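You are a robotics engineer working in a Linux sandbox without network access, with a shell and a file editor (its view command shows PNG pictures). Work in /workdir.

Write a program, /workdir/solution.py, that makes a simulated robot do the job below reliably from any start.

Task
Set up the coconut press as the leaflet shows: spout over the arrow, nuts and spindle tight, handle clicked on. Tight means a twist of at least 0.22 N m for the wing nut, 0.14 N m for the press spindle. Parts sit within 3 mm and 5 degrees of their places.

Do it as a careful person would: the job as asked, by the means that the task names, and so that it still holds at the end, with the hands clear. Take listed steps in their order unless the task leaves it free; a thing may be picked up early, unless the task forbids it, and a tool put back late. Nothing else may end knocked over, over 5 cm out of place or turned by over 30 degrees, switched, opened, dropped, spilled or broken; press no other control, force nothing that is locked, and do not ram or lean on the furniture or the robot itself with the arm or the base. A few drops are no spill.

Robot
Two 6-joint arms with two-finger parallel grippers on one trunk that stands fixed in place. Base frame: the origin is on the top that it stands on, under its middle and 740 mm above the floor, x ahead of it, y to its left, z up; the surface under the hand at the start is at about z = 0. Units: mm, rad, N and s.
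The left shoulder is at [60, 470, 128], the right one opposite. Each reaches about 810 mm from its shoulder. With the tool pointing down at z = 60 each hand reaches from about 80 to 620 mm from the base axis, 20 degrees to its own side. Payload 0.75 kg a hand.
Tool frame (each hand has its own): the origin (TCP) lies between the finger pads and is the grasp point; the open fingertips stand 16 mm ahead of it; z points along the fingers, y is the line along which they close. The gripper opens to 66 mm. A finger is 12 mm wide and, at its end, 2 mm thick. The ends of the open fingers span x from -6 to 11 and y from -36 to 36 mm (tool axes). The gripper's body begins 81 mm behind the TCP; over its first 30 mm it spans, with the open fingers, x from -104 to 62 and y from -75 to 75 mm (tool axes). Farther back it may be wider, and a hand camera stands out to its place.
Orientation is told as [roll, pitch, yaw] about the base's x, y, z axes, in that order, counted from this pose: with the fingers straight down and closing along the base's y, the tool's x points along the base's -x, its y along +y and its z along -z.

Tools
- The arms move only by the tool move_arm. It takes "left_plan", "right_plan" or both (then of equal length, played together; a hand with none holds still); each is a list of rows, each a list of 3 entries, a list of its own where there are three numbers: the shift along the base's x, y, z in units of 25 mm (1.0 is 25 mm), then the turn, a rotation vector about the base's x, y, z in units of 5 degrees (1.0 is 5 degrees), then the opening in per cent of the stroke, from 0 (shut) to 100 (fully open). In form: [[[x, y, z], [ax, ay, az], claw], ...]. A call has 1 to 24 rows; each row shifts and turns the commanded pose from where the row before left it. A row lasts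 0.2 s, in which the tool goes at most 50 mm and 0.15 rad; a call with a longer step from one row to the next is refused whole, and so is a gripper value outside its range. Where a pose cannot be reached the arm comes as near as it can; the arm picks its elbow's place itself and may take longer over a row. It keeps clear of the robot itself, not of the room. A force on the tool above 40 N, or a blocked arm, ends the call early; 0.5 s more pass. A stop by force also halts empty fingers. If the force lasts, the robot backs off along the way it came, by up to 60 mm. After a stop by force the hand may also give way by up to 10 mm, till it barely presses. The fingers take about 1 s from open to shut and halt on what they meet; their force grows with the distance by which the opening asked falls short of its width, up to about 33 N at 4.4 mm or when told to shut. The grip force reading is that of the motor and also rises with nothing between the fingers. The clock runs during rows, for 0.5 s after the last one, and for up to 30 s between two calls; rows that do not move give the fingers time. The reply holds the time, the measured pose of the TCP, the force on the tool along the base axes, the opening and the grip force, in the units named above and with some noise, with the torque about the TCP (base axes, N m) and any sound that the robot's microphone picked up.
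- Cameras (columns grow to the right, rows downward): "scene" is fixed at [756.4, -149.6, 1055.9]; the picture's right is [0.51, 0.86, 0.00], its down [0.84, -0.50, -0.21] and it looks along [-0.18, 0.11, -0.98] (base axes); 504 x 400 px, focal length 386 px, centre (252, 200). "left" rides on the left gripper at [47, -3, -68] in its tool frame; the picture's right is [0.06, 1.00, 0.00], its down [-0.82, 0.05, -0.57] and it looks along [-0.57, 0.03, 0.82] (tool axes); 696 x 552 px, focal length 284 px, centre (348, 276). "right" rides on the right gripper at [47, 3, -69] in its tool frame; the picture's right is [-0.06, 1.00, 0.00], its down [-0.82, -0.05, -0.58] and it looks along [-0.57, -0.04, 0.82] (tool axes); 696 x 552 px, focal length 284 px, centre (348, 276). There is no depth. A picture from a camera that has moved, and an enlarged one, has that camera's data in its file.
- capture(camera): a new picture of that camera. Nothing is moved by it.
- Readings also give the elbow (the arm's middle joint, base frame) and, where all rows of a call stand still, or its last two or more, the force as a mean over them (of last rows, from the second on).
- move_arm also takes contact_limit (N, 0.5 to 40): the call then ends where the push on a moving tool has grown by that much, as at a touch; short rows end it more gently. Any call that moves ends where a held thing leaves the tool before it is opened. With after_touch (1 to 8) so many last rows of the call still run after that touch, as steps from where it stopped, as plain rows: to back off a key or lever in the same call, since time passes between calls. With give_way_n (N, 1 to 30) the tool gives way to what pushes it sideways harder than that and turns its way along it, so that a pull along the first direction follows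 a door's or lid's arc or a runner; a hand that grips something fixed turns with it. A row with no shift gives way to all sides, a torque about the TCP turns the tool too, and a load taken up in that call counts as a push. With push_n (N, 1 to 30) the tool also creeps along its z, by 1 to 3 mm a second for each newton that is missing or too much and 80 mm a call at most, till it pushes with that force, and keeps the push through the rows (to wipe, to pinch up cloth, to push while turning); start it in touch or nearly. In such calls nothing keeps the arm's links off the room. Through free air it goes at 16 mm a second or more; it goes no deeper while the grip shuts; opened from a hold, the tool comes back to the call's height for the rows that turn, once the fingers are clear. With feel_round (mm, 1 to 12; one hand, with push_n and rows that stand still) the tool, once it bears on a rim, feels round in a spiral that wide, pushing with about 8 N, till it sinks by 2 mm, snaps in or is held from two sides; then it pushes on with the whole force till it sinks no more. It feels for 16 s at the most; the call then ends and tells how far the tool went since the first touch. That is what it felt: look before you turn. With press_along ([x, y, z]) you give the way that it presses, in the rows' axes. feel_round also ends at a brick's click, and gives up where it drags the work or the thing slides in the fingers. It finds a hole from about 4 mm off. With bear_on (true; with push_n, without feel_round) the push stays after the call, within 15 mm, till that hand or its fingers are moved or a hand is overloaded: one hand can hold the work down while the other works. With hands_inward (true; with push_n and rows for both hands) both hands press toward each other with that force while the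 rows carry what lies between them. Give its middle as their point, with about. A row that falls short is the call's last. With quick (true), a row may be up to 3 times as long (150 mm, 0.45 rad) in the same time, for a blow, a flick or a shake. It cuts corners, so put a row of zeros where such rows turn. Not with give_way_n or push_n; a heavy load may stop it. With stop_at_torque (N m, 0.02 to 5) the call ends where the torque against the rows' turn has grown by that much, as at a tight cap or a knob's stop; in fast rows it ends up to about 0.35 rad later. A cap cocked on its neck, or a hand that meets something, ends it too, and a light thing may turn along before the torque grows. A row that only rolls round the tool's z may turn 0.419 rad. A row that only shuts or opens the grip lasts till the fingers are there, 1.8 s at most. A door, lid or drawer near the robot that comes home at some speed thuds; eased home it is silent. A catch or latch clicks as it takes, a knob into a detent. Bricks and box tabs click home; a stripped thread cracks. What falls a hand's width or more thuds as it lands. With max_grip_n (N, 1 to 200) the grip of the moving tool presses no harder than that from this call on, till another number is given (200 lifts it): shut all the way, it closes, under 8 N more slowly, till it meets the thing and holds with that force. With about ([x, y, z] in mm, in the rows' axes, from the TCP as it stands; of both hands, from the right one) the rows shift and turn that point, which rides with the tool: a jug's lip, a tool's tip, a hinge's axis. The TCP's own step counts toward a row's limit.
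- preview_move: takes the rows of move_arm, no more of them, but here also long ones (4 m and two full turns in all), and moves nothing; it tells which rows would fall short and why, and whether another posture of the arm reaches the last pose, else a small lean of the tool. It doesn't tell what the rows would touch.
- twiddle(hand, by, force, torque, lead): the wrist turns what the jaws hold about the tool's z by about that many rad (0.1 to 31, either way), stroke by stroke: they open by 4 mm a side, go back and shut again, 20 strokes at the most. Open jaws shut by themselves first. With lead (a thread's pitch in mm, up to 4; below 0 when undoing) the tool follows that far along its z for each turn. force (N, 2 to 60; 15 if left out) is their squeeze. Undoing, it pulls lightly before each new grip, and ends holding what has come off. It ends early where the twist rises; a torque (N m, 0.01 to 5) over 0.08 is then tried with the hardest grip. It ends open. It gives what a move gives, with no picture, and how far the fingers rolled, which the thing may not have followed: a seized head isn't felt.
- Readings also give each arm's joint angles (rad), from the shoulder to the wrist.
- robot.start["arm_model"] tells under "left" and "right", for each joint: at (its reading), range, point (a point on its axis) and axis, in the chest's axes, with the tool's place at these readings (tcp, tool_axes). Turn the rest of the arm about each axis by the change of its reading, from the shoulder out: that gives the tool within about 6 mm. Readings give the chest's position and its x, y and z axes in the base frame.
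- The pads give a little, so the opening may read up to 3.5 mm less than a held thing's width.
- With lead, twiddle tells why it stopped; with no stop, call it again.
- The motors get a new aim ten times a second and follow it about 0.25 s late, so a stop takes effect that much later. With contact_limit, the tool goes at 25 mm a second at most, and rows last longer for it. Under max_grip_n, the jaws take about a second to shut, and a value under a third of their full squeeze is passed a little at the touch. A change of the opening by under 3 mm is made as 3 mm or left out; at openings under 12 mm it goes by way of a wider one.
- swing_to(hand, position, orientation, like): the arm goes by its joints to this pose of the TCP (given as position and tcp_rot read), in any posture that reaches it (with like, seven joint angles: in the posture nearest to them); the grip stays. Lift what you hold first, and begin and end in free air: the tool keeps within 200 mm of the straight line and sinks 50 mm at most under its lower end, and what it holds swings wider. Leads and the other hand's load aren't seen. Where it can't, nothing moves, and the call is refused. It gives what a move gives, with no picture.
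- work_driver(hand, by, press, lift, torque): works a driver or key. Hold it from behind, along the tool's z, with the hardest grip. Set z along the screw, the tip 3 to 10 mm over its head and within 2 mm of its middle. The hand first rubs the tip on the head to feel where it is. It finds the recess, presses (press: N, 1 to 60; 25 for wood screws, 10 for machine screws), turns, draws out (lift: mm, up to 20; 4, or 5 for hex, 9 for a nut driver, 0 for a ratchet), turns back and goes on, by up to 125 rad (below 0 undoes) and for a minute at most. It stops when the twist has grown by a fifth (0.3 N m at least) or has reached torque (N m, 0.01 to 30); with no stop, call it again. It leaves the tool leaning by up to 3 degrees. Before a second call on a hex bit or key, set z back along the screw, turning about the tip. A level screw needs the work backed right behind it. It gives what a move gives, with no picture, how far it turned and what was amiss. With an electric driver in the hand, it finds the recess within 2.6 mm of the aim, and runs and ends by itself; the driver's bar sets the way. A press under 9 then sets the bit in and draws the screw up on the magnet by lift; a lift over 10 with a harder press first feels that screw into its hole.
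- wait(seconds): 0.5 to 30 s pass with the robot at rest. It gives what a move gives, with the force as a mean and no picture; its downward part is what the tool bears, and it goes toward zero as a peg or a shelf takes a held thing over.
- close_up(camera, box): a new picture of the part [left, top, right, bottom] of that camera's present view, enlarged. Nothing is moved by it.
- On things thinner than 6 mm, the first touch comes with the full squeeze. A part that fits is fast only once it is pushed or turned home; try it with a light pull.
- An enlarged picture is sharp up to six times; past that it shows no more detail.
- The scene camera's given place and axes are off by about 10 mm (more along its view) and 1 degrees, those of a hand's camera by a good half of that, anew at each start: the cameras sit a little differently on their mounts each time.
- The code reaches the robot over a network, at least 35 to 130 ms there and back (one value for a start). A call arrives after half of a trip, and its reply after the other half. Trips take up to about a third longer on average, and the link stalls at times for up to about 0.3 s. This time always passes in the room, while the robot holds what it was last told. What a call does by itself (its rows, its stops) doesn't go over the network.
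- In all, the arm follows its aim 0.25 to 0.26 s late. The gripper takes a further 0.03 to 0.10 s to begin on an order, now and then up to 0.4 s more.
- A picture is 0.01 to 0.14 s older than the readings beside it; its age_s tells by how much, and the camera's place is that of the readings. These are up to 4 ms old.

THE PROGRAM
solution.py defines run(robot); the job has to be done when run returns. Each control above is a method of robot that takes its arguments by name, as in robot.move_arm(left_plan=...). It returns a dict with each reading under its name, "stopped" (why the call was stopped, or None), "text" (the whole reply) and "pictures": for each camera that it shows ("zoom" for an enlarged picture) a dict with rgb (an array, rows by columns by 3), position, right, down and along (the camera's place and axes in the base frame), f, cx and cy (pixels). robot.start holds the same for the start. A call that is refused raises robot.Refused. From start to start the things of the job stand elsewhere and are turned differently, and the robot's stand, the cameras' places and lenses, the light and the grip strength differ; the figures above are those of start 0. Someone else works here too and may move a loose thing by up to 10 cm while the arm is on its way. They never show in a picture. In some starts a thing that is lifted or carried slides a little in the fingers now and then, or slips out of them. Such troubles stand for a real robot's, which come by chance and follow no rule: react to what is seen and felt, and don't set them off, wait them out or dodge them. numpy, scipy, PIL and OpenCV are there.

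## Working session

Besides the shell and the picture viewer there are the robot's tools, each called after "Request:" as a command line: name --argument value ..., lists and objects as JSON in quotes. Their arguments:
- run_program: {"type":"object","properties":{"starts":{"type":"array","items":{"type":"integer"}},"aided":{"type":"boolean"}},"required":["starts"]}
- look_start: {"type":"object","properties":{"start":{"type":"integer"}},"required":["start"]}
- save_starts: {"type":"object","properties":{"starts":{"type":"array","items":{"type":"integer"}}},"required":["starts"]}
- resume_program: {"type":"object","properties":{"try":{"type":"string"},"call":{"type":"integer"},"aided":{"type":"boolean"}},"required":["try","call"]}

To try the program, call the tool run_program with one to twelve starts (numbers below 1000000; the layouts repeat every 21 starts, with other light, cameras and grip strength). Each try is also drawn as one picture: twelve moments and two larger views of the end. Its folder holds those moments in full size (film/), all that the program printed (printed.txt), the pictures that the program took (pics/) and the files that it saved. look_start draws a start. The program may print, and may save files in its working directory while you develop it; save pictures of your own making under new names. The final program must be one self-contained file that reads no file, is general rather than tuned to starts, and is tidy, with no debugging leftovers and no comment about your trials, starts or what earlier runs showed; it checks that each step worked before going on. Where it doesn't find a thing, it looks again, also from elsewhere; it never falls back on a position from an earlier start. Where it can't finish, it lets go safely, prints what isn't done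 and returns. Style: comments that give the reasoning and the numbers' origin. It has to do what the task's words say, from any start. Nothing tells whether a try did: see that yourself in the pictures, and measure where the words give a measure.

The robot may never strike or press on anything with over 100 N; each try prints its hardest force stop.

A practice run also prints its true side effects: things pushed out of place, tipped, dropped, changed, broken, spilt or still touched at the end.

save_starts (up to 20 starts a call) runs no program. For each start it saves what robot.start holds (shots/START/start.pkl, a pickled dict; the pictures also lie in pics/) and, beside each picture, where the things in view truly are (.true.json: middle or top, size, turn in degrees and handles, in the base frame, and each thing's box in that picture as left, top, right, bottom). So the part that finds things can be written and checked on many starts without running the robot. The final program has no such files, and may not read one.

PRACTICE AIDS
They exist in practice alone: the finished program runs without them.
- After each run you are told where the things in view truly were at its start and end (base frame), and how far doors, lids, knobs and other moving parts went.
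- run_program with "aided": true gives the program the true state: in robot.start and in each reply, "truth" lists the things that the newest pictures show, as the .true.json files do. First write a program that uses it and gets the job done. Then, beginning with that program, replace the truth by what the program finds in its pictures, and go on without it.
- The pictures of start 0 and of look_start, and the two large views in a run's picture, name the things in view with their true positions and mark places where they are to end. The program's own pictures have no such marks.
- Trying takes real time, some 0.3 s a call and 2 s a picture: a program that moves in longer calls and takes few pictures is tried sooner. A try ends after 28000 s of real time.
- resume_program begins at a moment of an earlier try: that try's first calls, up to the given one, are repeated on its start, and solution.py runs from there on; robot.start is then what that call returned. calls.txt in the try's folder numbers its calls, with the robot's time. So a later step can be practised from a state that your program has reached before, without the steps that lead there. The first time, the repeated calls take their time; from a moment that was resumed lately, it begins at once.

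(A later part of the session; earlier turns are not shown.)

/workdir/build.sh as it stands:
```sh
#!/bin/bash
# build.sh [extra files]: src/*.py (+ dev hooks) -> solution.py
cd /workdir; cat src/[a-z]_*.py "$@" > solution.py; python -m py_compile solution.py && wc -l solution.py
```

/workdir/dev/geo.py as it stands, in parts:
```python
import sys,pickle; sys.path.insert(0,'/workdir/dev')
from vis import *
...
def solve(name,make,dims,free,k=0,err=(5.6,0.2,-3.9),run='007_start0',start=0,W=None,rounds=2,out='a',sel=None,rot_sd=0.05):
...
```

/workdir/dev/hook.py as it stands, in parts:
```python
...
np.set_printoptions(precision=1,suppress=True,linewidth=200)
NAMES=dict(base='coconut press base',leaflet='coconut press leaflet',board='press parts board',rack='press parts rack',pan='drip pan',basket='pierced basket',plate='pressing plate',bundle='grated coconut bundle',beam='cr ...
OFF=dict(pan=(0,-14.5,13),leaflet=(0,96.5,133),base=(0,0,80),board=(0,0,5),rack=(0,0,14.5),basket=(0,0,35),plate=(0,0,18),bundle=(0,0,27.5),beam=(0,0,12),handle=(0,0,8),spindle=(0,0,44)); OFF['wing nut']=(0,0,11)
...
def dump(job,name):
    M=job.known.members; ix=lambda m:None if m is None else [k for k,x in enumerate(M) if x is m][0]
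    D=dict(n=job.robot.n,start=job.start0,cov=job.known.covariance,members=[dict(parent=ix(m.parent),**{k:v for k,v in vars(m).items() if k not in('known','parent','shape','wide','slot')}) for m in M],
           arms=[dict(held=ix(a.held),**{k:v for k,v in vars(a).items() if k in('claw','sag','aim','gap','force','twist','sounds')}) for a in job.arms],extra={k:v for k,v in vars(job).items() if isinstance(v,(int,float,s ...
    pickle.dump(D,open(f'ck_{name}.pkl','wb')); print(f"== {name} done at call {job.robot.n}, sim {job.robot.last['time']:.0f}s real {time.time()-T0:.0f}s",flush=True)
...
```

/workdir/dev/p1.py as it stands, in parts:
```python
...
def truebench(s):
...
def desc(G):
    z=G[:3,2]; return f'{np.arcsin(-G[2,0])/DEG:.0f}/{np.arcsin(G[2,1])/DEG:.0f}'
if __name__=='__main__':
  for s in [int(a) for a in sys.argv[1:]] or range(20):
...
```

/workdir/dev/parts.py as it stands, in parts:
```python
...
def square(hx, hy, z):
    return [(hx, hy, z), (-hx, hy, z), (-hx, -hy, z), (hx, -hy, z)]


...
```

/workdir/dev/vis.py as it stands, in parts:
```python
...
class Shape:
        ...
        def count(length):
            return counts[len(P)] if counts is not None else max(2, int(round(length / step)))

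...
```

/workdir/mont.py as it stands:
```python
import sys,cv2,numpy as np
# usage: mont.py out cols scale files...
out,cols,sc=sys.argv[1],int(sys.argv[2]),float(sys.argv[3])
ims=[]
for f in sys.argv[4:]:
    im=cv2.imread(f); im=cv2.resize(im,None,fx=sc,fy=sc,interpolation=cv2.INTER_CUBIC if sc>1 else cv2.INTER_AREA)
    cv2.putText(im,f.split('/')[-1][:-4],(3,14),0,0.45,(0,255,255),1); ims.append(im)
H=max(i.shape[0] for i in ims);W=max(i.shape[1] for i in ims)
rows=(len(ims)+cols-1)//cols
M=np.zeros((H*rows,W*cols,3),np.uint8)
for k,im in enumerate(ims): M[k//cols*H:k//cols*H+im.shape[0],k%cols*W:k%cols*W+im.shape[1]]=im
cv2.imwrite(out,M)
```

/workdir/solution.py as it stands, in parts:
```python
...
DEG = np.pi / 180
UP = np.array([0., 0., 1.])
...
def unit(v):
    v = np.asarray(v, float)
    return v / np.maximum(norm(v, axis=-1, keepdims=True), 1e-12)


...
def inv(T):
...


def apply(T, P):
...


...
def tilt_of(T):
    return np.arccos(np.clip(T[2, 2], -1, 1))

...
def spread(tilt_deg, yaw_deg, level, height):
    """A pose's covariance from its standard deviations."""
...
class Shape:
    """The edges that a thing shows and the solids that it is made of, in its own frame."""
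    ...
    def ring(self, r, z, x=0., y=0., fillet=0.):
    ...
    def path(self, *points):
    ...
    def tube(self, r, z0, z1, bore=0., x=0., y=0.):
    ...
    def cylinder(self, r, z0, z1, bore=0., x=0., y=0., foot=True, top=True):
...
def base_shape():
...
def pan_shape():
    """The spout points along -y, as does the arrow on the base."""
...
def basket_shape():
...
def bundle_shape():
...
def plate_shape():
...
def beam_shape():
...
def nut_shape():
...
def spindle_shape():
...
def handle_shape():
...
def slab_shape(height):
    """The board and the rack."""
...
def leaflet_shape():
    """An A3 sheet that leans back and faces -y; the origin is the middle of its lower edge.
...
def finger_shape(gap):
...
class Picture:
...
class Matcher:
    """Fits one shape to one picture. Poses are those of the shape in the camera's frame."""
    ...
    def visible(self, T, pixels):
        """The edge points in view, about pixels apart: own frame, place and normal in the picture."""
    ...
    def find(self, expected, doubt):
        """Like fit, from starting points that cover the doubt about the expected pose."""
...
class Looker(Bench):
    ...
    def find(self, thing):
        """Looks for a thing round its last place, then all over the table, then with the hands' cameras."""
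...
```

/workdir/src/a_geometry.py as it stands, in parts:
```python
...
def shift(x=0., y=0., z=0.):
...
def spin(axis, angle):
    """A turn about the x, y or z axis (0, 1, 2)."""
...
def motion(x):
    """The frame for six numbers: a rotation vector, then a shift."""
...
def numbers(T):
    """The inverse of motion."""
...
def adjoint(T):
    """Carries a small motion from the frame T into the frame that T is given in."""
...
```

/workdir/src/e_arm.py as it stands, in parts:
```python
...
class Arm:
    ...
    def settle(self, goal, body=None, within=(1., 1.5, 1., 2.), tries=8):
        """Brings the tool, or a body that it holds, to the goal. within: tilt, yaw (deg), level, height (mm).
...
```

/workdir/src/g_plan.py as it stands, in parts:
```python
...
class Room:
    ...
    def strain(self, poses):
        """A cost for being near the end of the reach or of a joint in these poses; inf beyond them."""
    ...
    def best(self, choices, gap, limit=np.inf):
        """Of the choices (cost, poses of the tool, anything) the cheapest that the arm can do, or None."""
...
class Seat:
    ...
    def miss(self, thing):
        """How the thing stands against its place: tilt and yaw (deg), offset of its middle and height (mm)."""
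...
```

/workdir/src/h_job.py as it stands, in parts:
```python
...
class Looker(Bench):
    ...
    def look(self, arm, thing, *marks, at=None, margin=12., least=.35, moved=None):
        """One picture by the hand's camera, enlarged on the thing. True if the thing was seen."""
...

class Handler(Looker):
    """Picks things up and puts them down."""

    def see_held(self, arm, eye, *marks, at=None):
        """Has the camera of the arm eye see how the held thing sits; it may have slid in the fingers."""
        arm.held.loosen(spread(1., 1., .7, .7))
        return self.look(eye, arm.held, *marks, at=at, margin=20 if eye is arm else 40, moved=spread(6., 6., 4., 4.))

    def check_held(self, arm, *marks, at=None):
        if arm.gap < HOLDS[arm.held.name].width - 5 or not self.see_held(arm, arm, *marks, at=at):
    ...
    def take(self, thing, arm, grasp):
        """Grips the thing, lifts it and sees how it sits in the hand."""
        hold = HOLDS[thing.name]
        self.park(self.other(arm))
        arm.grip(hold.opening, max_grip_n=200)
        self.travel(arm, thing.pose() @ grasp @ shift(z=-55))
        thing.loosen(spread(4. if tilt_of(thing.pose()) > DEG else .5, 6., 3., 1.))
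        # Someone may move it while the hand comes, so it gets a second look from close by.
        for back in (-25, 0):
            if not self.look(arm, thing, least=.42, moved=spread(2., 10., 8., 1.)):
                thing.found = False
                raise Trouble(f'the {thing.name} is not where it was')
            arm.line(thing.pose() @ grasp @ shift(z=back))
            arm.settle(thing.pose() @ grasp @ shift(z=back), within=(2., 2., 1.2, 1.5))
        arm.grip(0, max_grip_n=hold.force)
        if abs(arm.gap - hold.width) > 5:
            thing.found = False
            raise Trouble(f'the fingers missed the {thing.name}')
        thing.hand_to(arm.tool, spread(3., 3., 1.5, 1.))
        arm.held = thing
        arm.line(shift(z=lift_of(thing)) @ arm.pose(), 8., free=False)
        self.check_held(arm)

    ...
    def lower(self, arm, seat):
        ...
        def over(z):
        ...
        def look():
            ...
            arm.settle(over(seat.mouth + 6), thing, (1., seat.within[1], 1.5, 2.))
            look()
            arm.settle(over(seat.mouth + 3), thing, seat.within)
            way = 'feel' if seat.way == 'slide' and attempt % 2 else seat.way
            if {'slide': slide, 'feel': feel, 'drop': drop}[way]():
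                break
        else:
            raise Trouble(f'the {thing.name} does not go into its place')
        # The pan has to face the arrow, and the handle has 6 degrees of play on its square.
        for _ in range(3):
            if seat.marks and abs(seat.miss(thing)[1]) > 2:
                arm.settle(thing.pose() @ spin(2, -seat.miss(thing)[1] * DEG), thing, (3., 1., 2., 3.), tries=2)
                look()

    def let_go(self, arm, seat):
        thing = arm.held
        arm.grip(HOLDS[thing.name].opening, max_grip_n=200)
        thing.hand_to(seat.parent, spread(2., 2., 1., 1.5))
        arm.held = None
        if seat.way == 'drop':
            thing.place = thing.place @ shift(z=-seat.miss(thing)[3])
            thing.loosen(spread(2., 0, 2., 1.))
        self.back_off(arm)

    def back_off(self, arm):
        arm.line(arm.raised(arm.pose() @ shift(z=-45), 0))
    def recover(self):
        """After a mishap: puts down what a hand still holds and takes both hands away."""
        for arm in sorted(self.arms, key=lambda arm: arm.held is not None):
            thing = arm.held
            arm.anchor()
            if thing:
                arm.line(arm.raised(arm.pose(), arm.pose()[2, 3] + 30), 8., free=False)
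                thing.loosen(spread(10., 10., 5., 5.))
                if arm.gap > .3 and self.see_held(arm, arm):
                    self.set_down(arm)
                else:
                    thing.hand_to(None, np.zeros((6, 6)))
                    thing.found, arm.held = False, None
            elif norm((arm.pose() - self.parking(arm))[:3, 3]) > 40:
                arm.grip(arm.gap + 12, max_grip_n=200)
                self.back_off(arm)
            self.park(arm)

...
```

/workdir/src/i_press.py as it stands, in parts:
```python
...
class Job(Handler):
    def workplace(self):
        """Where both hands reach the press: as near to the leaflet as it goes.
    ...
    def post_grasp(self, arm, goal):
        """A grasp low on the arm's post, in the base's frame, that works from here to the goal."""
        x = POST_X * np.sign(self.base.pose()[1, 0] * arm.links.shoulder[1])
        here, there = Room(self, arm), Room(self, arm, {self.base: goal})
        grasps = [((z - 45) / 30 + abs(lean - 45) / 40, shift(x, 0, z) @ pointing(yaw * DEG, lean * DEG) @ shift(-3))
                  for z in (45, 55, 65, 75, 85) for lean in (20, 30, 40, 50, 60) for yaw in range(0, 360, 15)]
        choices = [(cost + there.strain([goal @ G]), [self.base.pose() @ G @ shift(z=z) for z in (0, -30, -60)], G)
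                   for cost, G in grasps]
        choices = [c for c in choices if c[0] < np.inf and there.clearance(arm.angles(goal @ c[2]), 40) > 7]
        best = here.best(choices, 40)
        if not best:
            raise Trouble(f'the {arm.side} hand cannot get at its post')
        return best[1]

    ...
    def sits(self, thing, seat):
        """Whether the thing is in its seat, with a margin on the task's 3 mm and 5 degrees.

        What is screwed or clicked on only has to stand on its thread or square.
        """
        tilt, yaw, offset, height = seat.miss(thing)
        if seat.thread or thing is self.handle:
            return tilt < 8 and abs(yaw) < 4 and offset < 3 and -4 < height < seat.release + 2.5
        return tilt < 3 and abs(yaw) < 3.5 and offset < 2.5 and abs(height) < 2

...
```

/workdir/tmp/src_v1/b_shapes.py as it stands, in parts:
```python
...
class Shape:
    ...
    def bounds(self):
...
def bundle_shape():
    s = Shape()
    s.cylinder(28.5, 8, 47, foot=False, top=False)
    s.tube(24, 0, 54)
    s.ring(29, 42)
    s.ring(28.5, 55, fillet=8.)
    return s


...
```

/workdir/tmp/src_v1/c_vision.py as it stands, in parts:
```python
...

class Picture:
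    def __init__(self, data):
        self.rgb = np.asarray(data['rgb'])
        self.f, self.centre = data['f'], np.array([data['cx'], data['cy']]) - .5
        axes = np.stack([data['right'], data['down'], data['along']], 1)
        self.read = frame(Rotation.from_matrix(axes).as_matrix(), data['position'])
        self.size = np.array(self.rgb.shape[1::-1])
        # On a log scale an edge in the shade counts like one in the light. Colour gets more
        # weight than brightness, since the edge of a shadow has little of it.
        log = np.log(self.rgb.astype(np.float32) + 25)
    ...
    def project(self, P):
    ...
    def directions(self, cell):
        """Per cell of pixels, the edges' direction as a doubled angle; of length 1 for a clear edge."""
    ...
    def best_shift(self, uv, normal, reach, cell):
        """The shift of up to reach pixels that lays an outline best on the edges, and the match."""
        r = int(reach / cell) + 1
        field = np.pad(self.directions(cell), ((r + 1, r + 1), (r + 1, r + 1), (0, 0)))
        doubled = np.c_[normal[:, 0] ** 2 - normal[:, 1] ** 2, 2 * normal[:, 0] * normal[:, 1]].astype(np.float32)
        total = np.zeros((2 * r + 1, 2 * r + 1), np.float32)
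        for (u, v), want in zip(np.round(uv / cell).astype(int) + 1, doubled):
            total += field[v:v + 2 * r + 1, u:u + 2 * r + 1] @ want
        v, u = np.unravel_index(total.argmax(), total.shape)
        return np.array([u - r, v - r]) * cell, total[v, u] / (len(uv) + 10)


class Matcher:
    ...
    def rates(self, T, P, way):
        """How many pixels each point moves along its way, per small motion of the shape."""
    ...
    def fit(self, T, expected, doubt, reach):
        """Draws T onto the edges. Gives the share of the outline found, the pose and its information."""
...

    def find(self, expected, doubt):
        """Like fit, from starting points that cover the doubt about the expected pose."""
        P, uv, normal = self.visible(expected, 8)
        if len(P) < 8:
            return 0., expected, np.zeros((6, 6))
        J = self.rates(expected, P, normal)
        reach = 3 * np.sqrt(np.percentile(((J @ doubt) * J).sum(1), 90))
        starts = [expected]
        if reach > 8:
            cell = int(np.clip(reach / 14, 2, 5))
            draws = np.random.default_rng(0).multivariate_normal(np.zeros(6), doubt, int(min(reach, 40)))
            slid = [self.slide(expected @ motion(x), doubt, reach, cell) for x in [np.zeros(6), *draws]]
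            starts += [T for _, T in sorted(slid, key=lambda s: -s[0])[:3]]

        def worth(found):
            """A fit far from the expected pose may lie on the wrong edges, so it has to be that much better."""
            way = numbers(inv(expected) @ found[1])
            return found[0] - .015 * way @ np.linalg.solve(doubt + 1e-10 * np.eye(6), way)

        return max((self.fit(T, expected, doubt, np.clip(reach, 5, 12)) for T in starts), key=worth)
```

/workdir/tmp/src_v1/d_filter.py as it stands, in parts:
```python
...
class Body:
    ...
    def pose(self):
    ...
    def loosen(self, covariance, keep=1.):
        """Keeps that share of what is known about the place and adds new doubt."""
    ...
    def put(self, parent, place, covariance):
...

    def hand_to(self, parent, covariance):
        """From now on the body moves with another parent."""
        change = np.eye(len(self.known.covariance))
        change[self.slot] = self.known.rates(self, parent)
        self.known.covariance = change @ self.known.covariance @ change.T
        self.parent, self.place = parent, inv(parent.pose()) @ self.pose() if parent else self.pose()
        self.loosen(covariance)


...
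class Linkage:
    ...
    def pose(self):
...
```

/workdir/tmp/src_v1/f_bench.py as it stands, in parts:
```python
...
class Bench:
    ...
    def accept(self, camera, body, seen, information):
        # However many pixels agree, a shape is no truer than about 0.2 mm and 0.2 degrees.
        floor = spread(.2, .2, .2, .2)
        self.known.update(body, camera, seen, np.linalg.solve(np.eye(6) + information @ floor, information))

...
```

```bash
cd /workdir; cat > dev/off.py <<'E'
import sys,pickle,glob; sys.path.insert(0,'/workdir')
from solution import *
np.set_printoptions(precision=1,suppress=True,linewidth=200)
SH=dict(base=base_shape(),leaflet=leaflet_shape(),board=slab_shape(10),rack=slab_shape(29),pan=pan_shape(),basket=basket_shape(),plate=plate_shape(),bundle=bundle_shape(),beam=beam_shape(),handle=handle_shape(),spindle=spindle_shape()); SH['wing nut']=nut_shape()
def load(run,n):
    D=pickle.load(open(f'/workdir/runs/{run}/p{n:04d}.pkl','rb')); R=D['read']
    D['pic']=Picture(dict(rgb=cv2.imdecode(D['rgb'],1),f=D['f'],cx=D['centre'][0]+.5,cy=D['centre'][1]+.5,right=R[:3,0],down=R[:3,1],along=R[:3,2],position=R[:3,3]))
    D['th']={t[0]:t[2] for t in D['things']}; D['tr']={t['name']:np.array(t['centre']) for t in D['truth'] or []}
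    return D
def matcher(D,name,shape=None):
    view=inv(D['campose']); sc=[(SH[t[0]],view@t[2],0.) for t in D['things'] if t[1] and t[0]!=name]
    if D['cam']!='scene':
        T,gap,q=D['arms'][D['cam']=='right']; sc.append((finger_shape(round(gap,1)),view@T,-.7))
    return Matcher(D['pic'],shape or SH[name],sc)
def draw(D,m,T,f):
    im=D['pic'].rgb[:,:,::-1].copy()
    for u in m.visible(T,7)[1]: cv2.circle(im,(int(round(u[0]*16)),int(round(u[1]*16))),14,(0,255,0),-1,cv2.LINE_AA,4)
    cv2.imwrite(f,im)
E
cat > tmp/a.py <<'E'
import sys; sys.path.insert(0,'/workdir/dev')
from off import *
L=[]
for run,ns in (('033_start0',(240,243,246,250,227,199)),('033_start2',(186,198,200,209,212)),('033_start3',(205,216,219,222,229,233)),('033_start5',(193,201,204,213,215)),('032_start1',(164,176,179,187))):
  for n in ns: L.append(load(run,n))
def shape(r,rs,zs,top,fil):
    s=Shape(); s.cylinder(r,8,top-fil,foot=False,top=False); s.tube(24,0,top-1); s.ring(rs,zs); s.ring(r,top,fillet=fil); return s
for P in [(28.5,29,42,55,8),(28.1,28.6,42,55,8),(27.8,28.4,42,55,8),(28.1,28.6,41,55,8),(28.1,28.6,43,55,8),(28.1,28.6,42,55,10),(28.1,28.6,42,54,8),(28.1,28.6,42,55,6),(28.1,29,42,55,8),(28.1,28.2,42,55,8)]:
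    s=shape(*P); E=[]
    for D in L:
        g=apply(D['th']['base'],(0,0,80))-D['tr']['coconut press base']; c=D['tr']['grated coconut bundle']+g
        m=matcher(D,'bundle',s); ex=inv(D['campose'])@D['th']['bundle']
        sh,T,_=m.find(ex,spread(1.5,0,2.5,2.5)); e=apply(D['campose']@T,(0,0,27.5))
        A=D['arms'][D['cam']=='right']; h=unit(A[0][:3,2]*(1,1,0)); M=np.array([h,np.cross(UP,h),UP])
        E.append(np.r_[M@(e-c),100*sh,tilt_of(D['campose']@T)/DEG,A[1]<60])
    E=np.array(E); H=E[E[:,5]>0]; O=E[E[:,5]==0]; print(P,'held',H.mean(0)[:5],H.std(0)[:3],'free',O.mean(0)[:5])
E
python tmp/a.py
```

```text
(28.5, 29, 42, 55, 8) held [ 1.2 -0.3 -0.9 68.5  0.5] [0.4 0.5 0.5] free [ 1.  -0.8 -2.5 66.9  0.4]
(28.1, 28.6, 42, 55, 8) held [ 0.4 -0.3 -0.3 68.4  0.5] [0.5 0.5 0.5] free [-0.1 -0.8 -1.1 65.6  0.8]
(27.8, 28.4, 42, 55, 8) held [-0.2 -0.3  0.1 65.9  0.7] [0.5 0.5 0.5] free [-0.8 -0.7 -0.2 65.3  0.8]
(28.1, 28.6, 41, 55, 8) held [ 0.6 -0.3 -0.4 68.   0.9] [0.5 0.5 0.5] free [ 0.  -0.7 -1.2 67.   0.9]
(28.1, 28.6, 43, 55, 8) held [ 0.2 -0.3 -0.3 68.1  0.7] [0.5 0.5 0.5] free [-0.2 -0.8 -1.1 65.   0.9]
(28.1, 28.6, 42, 55, 10) held [ 0.2 -0.4  0.3 67.3  0.6] [0.5 0.5 0.8] free [-0.3 -0.8  0.1 66.3  1. ]
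(28.1, 28.6, 42, 54, 8) held [ 0.3 -0.3  0.6 68.3  0.8] [0.5 0.4 0.5] free [-0.2 -0.8 -0.  65.4  0.8]
(28.1, 28.6, 42, 55, 6) held [ 0.7 -0.3 -1.3 64.7  0.9] [0.5 0.4 0.5] free [ 0.  -0.8 -2.3 64.4  0.9]
(28.1, 29, 42, 55, 8) held [ 0.8 -0.3 -0.5 67.3  0.8] [0.5 0.5 0.5] free [ 0.6 -0.8 -1.6 63.9  0.9]
(28.1, 28.2, 42, 55, 8) held [ 0.2 -0.3 -0.2 69.2  0.6] [0.6 0.5 0.5] free [-0.5 -0.7 -0.8 66.   0.8]
```

```bash
cd /workdir; python mont.py tmp/m.png 3 0.7 runs/033_start5/o0116.jpg runs/033_start5/o0121.jpg runs/033_start5/o0144.jpg runs/033_start5/o0153.jpg runs/033_start0/o0130.jpg runs/033_start0/o0211.jpg
```

```text
(no output)
```

View /workdir/tmp/m.png

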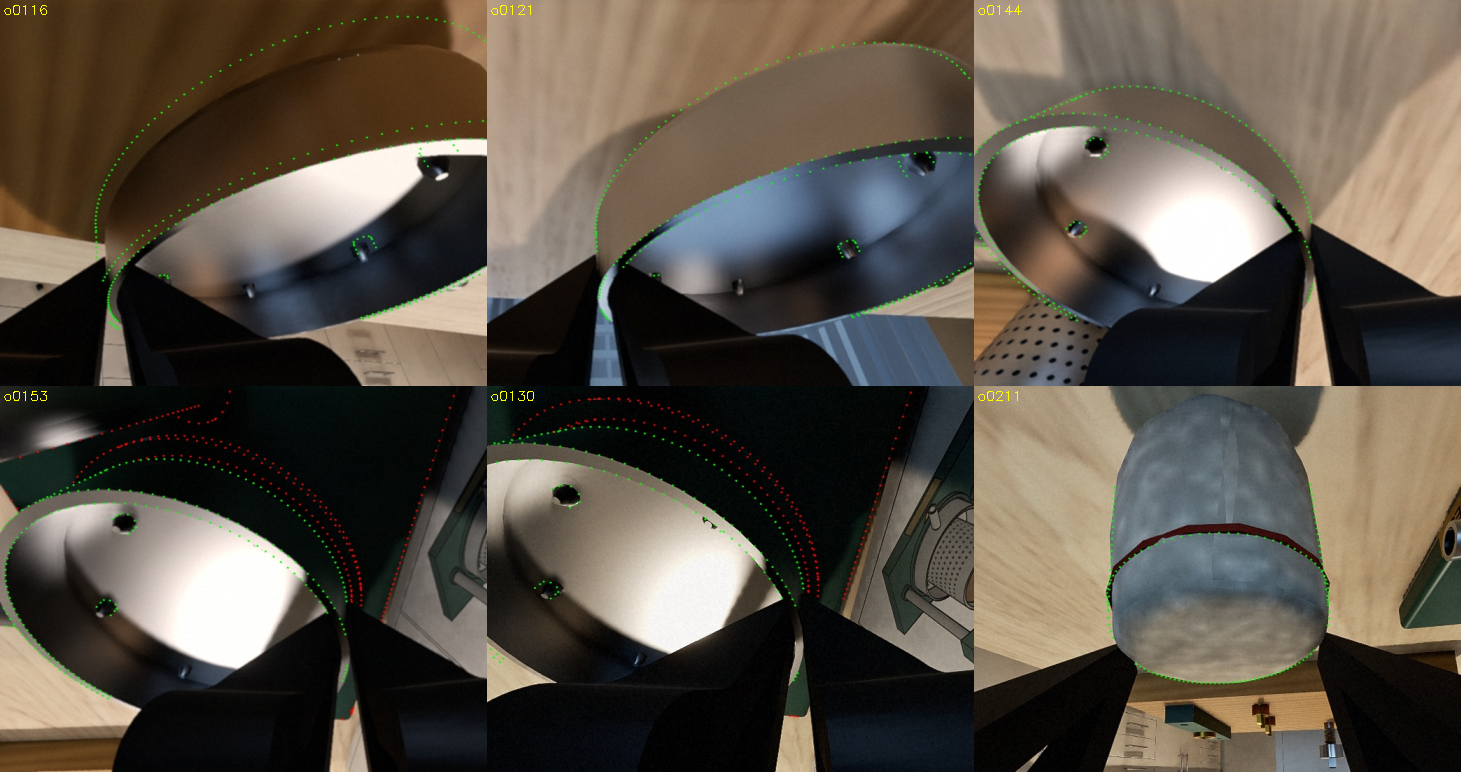

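```bash
cd /workdir; cat > tmp/a.py <<'E'
import sys,time; sys.path.insert(0,'/workdir/dev')
from off import *
def cov(place,turn,pivot,slide,across):
    A=adjoint(inv(place)); return A@np.diag(np.square([turn*DEG,pivot*DEG,turn*DEG,slide,across,slide]))@A.T
for run,n,name in (('033_start5',116,'pan'),('033_start5',144,'pan'),('033_start3',122,'pan'),('033_start3',156,'pan'),('033_start2',121,'pan'),('033_start0',123,'pan'),('033_start0',211,'bundle'),('033_start0',162,'basket')):
    D=load(run,n); m=matcher(D,name); ex=inv(D['campose'])@D['th'][name]; T=D['arms'][D['cam']=='right'][0]; place=inv(T)@D['th'][name]
    d=[t[3] for t in D['things'] if t[0]==name][0]
    for lab,c in (('old',3*d),('old+',3*d+spread(6,6,4,4)),('new',3*(cov(place,3,3,1.2,1.2)+spread(.5,.5,.7,.7))),('new+',3*(cov(place,3,3,1.2,1.2)+spread(.5,.5,.7,.7))+cov(place,3,8,5,1))):
        t=time.time(); sh,F,_=m.find(ex,c); x=numbers(inv(T)@D['campose']@F@inv(place)); print(run,n,lab,'%.2f'%sh,x[:3]/DEG,x[3:],'%.1fs'%(time.time()-t))
        if n==116 and lab=='new': draw(D,m,F,'tmp/d.png')
E
python tmp/a.py
```

```text
033_start5 116 old 0.47 [ 0.3 -1.9 -1.3] [-5.3  0.8  3. ] 0.5s
033_start5 116 old+ 0.37 [ 1.2 -0.2 -0.1] [ 0.1 -2.  -2.7] 0.4s
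033_start5 116 new 0.33 [-0.3  0.1 -0.2] [-0.4  0.2  0.8] 0.4s
033_start5 116 new+ 0.33 [-0.3  0.1 -0.3] [-0.5  0.2  0.9] 0.4s
033_start5 144 old 0.56 [-0.3 -0.  -0.7] [-2.7  0.2  1.3] 0.4s
033_start5 144 old+ 0.47 [-0.8 -1.5 -3.1] [-0.7  0.6 -0.6] 0.4s
033_start5 144 new 0.59 [-1.2 -0.  -4. ] [ 0.3  0.7 -0.2] 0.4s
033_start5 144 new+ 0.58 [-1.  -0.1 -4. ] [0.3 0.4 0.3] 0.4s
033_start3 122 old 0.64 [ 4.2 -1.7 -1.1] [-0.7 -0.2 -0.1] 0.4s
033_start3 122 old+ 0.57 [ 2.8 -1.4  6.2] [ 5.9 -0.6  1.1] 0.4s
033_start3 122 new 0.83 [ 4.4 -0.1 -0.4] [-0.3 -0.3  1. ] 0.4s
033_start3 122 new+ 0.54 [-2.7 -3.2  0.6] [ 1.3 -0.5  2.1] 0.3s
033_start3 156 old 0.70 [ 0.1 -0.3 -2.7] [-2.   1.   1.2] 0.4s
033_start3 156 old+ 0.70 [ 0.1 -0.3 -2.7] [-2.   1.   1.2] 0.4s
033_start3 156 new 0.70 [-0.4 -0.4 -4.2] [-0.6  1.2  0.4] 0.5s
033_start3 156 new+ 0.36 [-5.2 -6.6  0.3] [-2.1 -0.8 -7.5] 0.4s
033_start2 121 old 0.65 [-1.3 -0.9 -2.5] [-1.1 -0.7  0.4] 0.4s
033_start2 121 old+ 0.59 [-0.5 -0.8 -6.6] [ 2.6 -0.7 -0.4] 0.4s
033_start2 121 new 0.65 [-1.3 -0.9 -2.6] [-0.9 -0.7  0.4] 0.4s
033_start2 121 new+ 0.65 [-0.7 -0.6 -3.3] [-0.2 -0.6  0.1] 0.4s
033_start0 123 old 0.69 [ 1.4 -0.6 -0.8] [-1.3 -0.3  0.5] 0.4s
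033_start0 123 old+ 0.67 [ 0.2  0.1 -2.2] [ 0.1 -0.6  1. ] 0.4s
033_start0 123 new 0.69 [ 1.1 -0.5 -1.2] [-0.9 -0.4  0.6] 0.4s
033_start0 123 new+ 0.69 [ 1.4 -0.6 -0.8] [-1.2 -0.3  0.5] 0.4s
033_start0 211 old 0.31 [ 1.7  3.  -1.6] [-0.6  0.9  2.2] 0.3s
033_start0 211 old+ 0.71 [ 2.  -2.2 -1.7] [8.2 0.5 7.5] 0.3s
033_start0 211 new 0.75 [ 2.1 -4.3 -2. ] [9.4 0.6 7.1] 0.2s
033_start0 211 new+ 0.75 [ 2.  -4.3 -2.1] [9.4 0.6 7.1] 0.2s
033_start0 162 old 0.85 [-0.9 -3.7  0.1] [ 0.7 -0.1 -0.2] 0.3s
033_start0 162 old+ 0.49 [-0.1 -1.2 -0. ] [-1.5  0.4  3.4] 0.3s
033_start0 162 new 0.86 [-0.7 -3.7  0.8] [ 0.4 -0.1 -0.1] 0.3s
033_start0 162 new+ 0.50 [-1.3 -2.9  0.5] [ 0.4 -0.5  1.1] 0.3s
```

```bash
cd /workdir; cat > dev/bench_make.py <<'E'
import sys,time,re,os; sys.path.insert(0,'/workdir/dev')
from off import *
# reference poses for (picture, thing): thorough local search from the estimate of the next picture
out=[]
for run in ('033_start0','033_start2','033_start3','033_start5'):
    ns=sorted(int(f[-8:-4]) for f in glob.glob(f'/workdir/runs/{run}/p*.pkl'))
    for n in ns:
        D=load(run,n)
        if D['cam']=='scene': continue
        c=D['campose']; best=None
        for name,found,T,d in D['things']:
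            if name in('leaflet','board','rack') or not found: continue
            C=apply(inv(c)@T,(0,0,SH[name].bounds[1][2]/2))
            if C[2]<30: continue
            uv=D['pic'].project(C); s=norm(uv-D['pic'].size/2)/300+C[2]/200+(name=='base')*.6
            if best is None or s<best[0]: best=(s,name,T,d)
        _,name,T,d=best
        if name=='wing nut' and False: continue
        m=matcher(D,name); ex=inv(c)@T; F=max([m.find(ex,k*d+spread(j,j,j,j)) for k,j in((1,0),(3,0),(3,2))],key=lambda f:f[0])
        for k in range(2): F=max([F,m.find(F[1],spread(.7,1,1,1))],key=lambda f:f[0])
        print(run,n,name,'%.2f'%F[0],flush=True)
        if F[0]>.5: out.append((run,n,name,F[0],F[1]))
pickle.dump(out,open('/workdir/tmp/bench.pkl','wb'))
E
sed -i 's/s.cylinder(28.5, 8, 47, foot=False, top=False)/s.cylinder(28, 8, 46.5, foot=False, top=False)/; s/s.ring(29, 42)/s.ring(28.4, 42)/; s/s.ring(28.5, 55, fillet=8.)/s.ring(28, 54.5, fillet=8.)/' src/b_shapes.py; ./build.sh; time python dev/bench_make.py > tmp/bm.txt; awk '{c[$3]++; s[$3]+=$NF} END{for(k in c) print k,c[k],s[k]/c[k]}' tmp/bm.txt; awk '$NF<.55' tmp/bm.txt
```

```text
1848 solution.py
pan 51 0.695882
spindle 16 0.6725
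basket 34 0.775882
base 34 0.711765
beam 9 0.785556
plate 6 0.755
bundle 42 0.671905
wing 31 0.716774
handle 8 0.7575
033_start0 16 wing nut 0.00
033_start0 22 wing nut 0.54
033_start2 12 wing nut 0.00
033_start2 28 pan 0.00
033_start2 145 basket 0.10
033_start3 12 wing nut 0.00
033_start3 22 wing nut 0.00
033_start3 29 pan 0.00
033_start3 730 spindle 0.52
033_start5 116 pan 0.47
033_start5 121 pan 0.47
033_start5 124 pan 0.47
033_start5 128 pan 0.51
real	6m10.586s
user	5m58.919s
sys	0m0.748s
```

```bash
cd /workdir; ls -la tmp/bench.pkl; cat > dev/bench.py <<'E'
import sys,time; sys.path.insert(0,'/workdir/dev')
from off import *
import collections
def hunt(self, expected, doubt, N=600, keep=4, pen=.01):
    pic=self.picture; rng=np.random.default_rng(0); prior=np.linalg.inv(doubt+1e-10*np.eye(6))
    P, uv, normal = self.visible(expected, 8)
    J = self.rates(expected, P, normal)
    reach = np.sqrt(np.percentile(((J @ doubt) * J).sum(1), 90))
    pick=slice(None,None,1+len(P)//120); P,normal,J=P[pick],normal[pick],J[pick]
    want=np.c_[normal[:,0]**2-normal[:,1]**2,2*normal[:,0]*normal[:,1]].astype(np.float32)
    X=rng.multivariate_normal(np.zeros(6),doubt,4*N); X[0]=0
    for cell in [c for c in (12,8,8,5,5,3,3,2,2) if c<max(reach/1.5,3.5)]:
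        R=Rotation.from_rotvec(X[:,:3]).as_matrix()
        C=apply(expected,P@R.transpose(0,2,1)+X[:,None,3:]); at=(pic.project(C)/cell).astype(np.float32)
        score=(cv2.remap(pic.directions(cell),at[...,0],at[...,1],cv2.INTER_LINEAR)*want).sum((1,2))/(len(P)+10)-pen*((X@prior)*X).sum(1)
        best=X[np.argsort(-score)[:N//15]]
        jit=np.linalg.inv(2*prior+J.T@J/len(P)/(.4*cell)**2)
        X=np.vstack([best,np.repeat(best,14,0)+rng.multivariate_normal(np.zeros(6),jit,14*len(best))])
    out=[]
    for x in best:
        if all(np.sqrt(np.mean((J@(x-y))**2))>3 for y in out): out.append(x)
    return [expected@motion(x) for x in out[:keep]]
def find2(self,expected,doubt,old=False,**k):
    P, uv, normal = self.visible(expected, 8)
    if len(P) < 8: return 0., expected, np.zeros((6, 6))
    def worth(found):
        way = numbers(inv(expected) @ found[1])
        return found[0] - .015 * way @ np.linalg.solve(doubt + 1e-10 * np.eye(6), way)
    L=[self.fit(expected,expected,doubt,10)]+[self.fit(T,expected,doubt,7) for T in hunt(self,expected,doubt,**k)]
    if old: L.append(self.find(expected,doubt))
    return max(L,key=worth)
V={'old':lambda m,e,d:m.find(e,d),'new':find2,'new1500':lambda m,e,d:find2(m,e,d,N=1500)}
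if __name__=='__main__':
    B=pickle.load(open('/workdir/tmp/bench.pkl','rb')); part=int(sys.argv[1]); rng=np.random.default_rng(part)
    S=collections.defaultdict(list)
    for run,n,name,sh,F in B[part::4]:
        D=load(run,n); m=matcher(D,name)
        for lev,c in (('mid',spread(2.5,2.5,2,2)),('wide',spread(4,5,4,4))):
            ex=F@motion(rng.multivariate_normal(np.zeros(6),c))
            P,uv,nn=m.visible(F,8)
            for k,f in V.items():
                t=time.time(); r=f(m,ex,2.25*c); t=time.time()-t
                e=np.sqrt(np.mean((m.rates(F,P,nn)@numbers(inv(F)@r[1]))**2))
                S[lev,k].append((e<2.5 or r[0]>sh-.03,t))
                if not S[lev,k][-1][0] and k!='old': print(run,n,name,lev,k,'%.2f/%.2f e %.0f'%(r[0],sh,e),flush=True)
    for k,v in S.items(): print(k,len(v),np.mean(v,0).round(2).tolist())
E
export OMP_NUM_THREADS=1 OPENBLAS_NUM_THREADS=1; (python dev/bench.py 0 > tmp/b0.txt &  python dev/bench.py 1 > tmp/b1.txt; wait); cat tmp/b0.txt tmp/b1.txt
```

```text
-rw-r--r-- 1 agent agent 43699 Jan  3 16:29 tmp/bench.pkl
033_start0 253 bundle wide new 0.47/0.62 e 34
033_start0 253 bundle wide new1500 0.47/0.62 e 34
033_start2 209 bundle wide new 0.55/0.66 e 19
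033_start3 17 handle wide new 0.28/0.72 e 23
033_start3 17 handle wide new1500 0.24/0.72 e 13
033_start3 229 bundle wide new 0.57/0.66 e 4
033_start3 294 beam wide new 0.54/0.80 e 9
033_start3 294 beam wide new1500 0.55/0.80 e 10
033_start3 738 spindle mid new 0.35/0.59 e 14
033_start3 738 spindle mid new1500 0.34/0.59 e 14
033_start5 160 pan wide new 0.61/0.68 e 3
('mid', 'old') 56 [0.84, 0.43]
('mid', 'new') 56 [0.98, 0.26]
('mid', 'new1500') 56 [0.98, 0.21]
('wide', 'old') 56 [0.66, 0.4]
('wide', 'new') 56 [0.89, 0.19]
('wide', 'new1500') 56 [0.95, 0.24]
033_start2 128 pan mid new 0.65/0.71 e 3
033_start2 128 pan mid new1500 0.65/0.71 e 3
033_start3 114 pan wide new 0.74/0.89 e 24
033_start3 114 pan wide new1500 0.74/0.89 e 24
033_start5 45 base wide new 0.44/0.64 e 5
033_start5 195 bundle wide new 0.59/0.68 e 3
033_start5 195 bundle wide new1500 0.59/0.68 e 3
('mid', 'old') 55 [0.93, 0.42]
('mid', 'new') 55 [0.98, 0.27]
('mid', 'new1500') 55 [0.98, 0.2]
('wide', 'old') 55 [0.58, 0.4]
('wide', 'new') 55 [0.95, 0.17]
('wide', 'new1500') 55 [0.96, 0.23]
```

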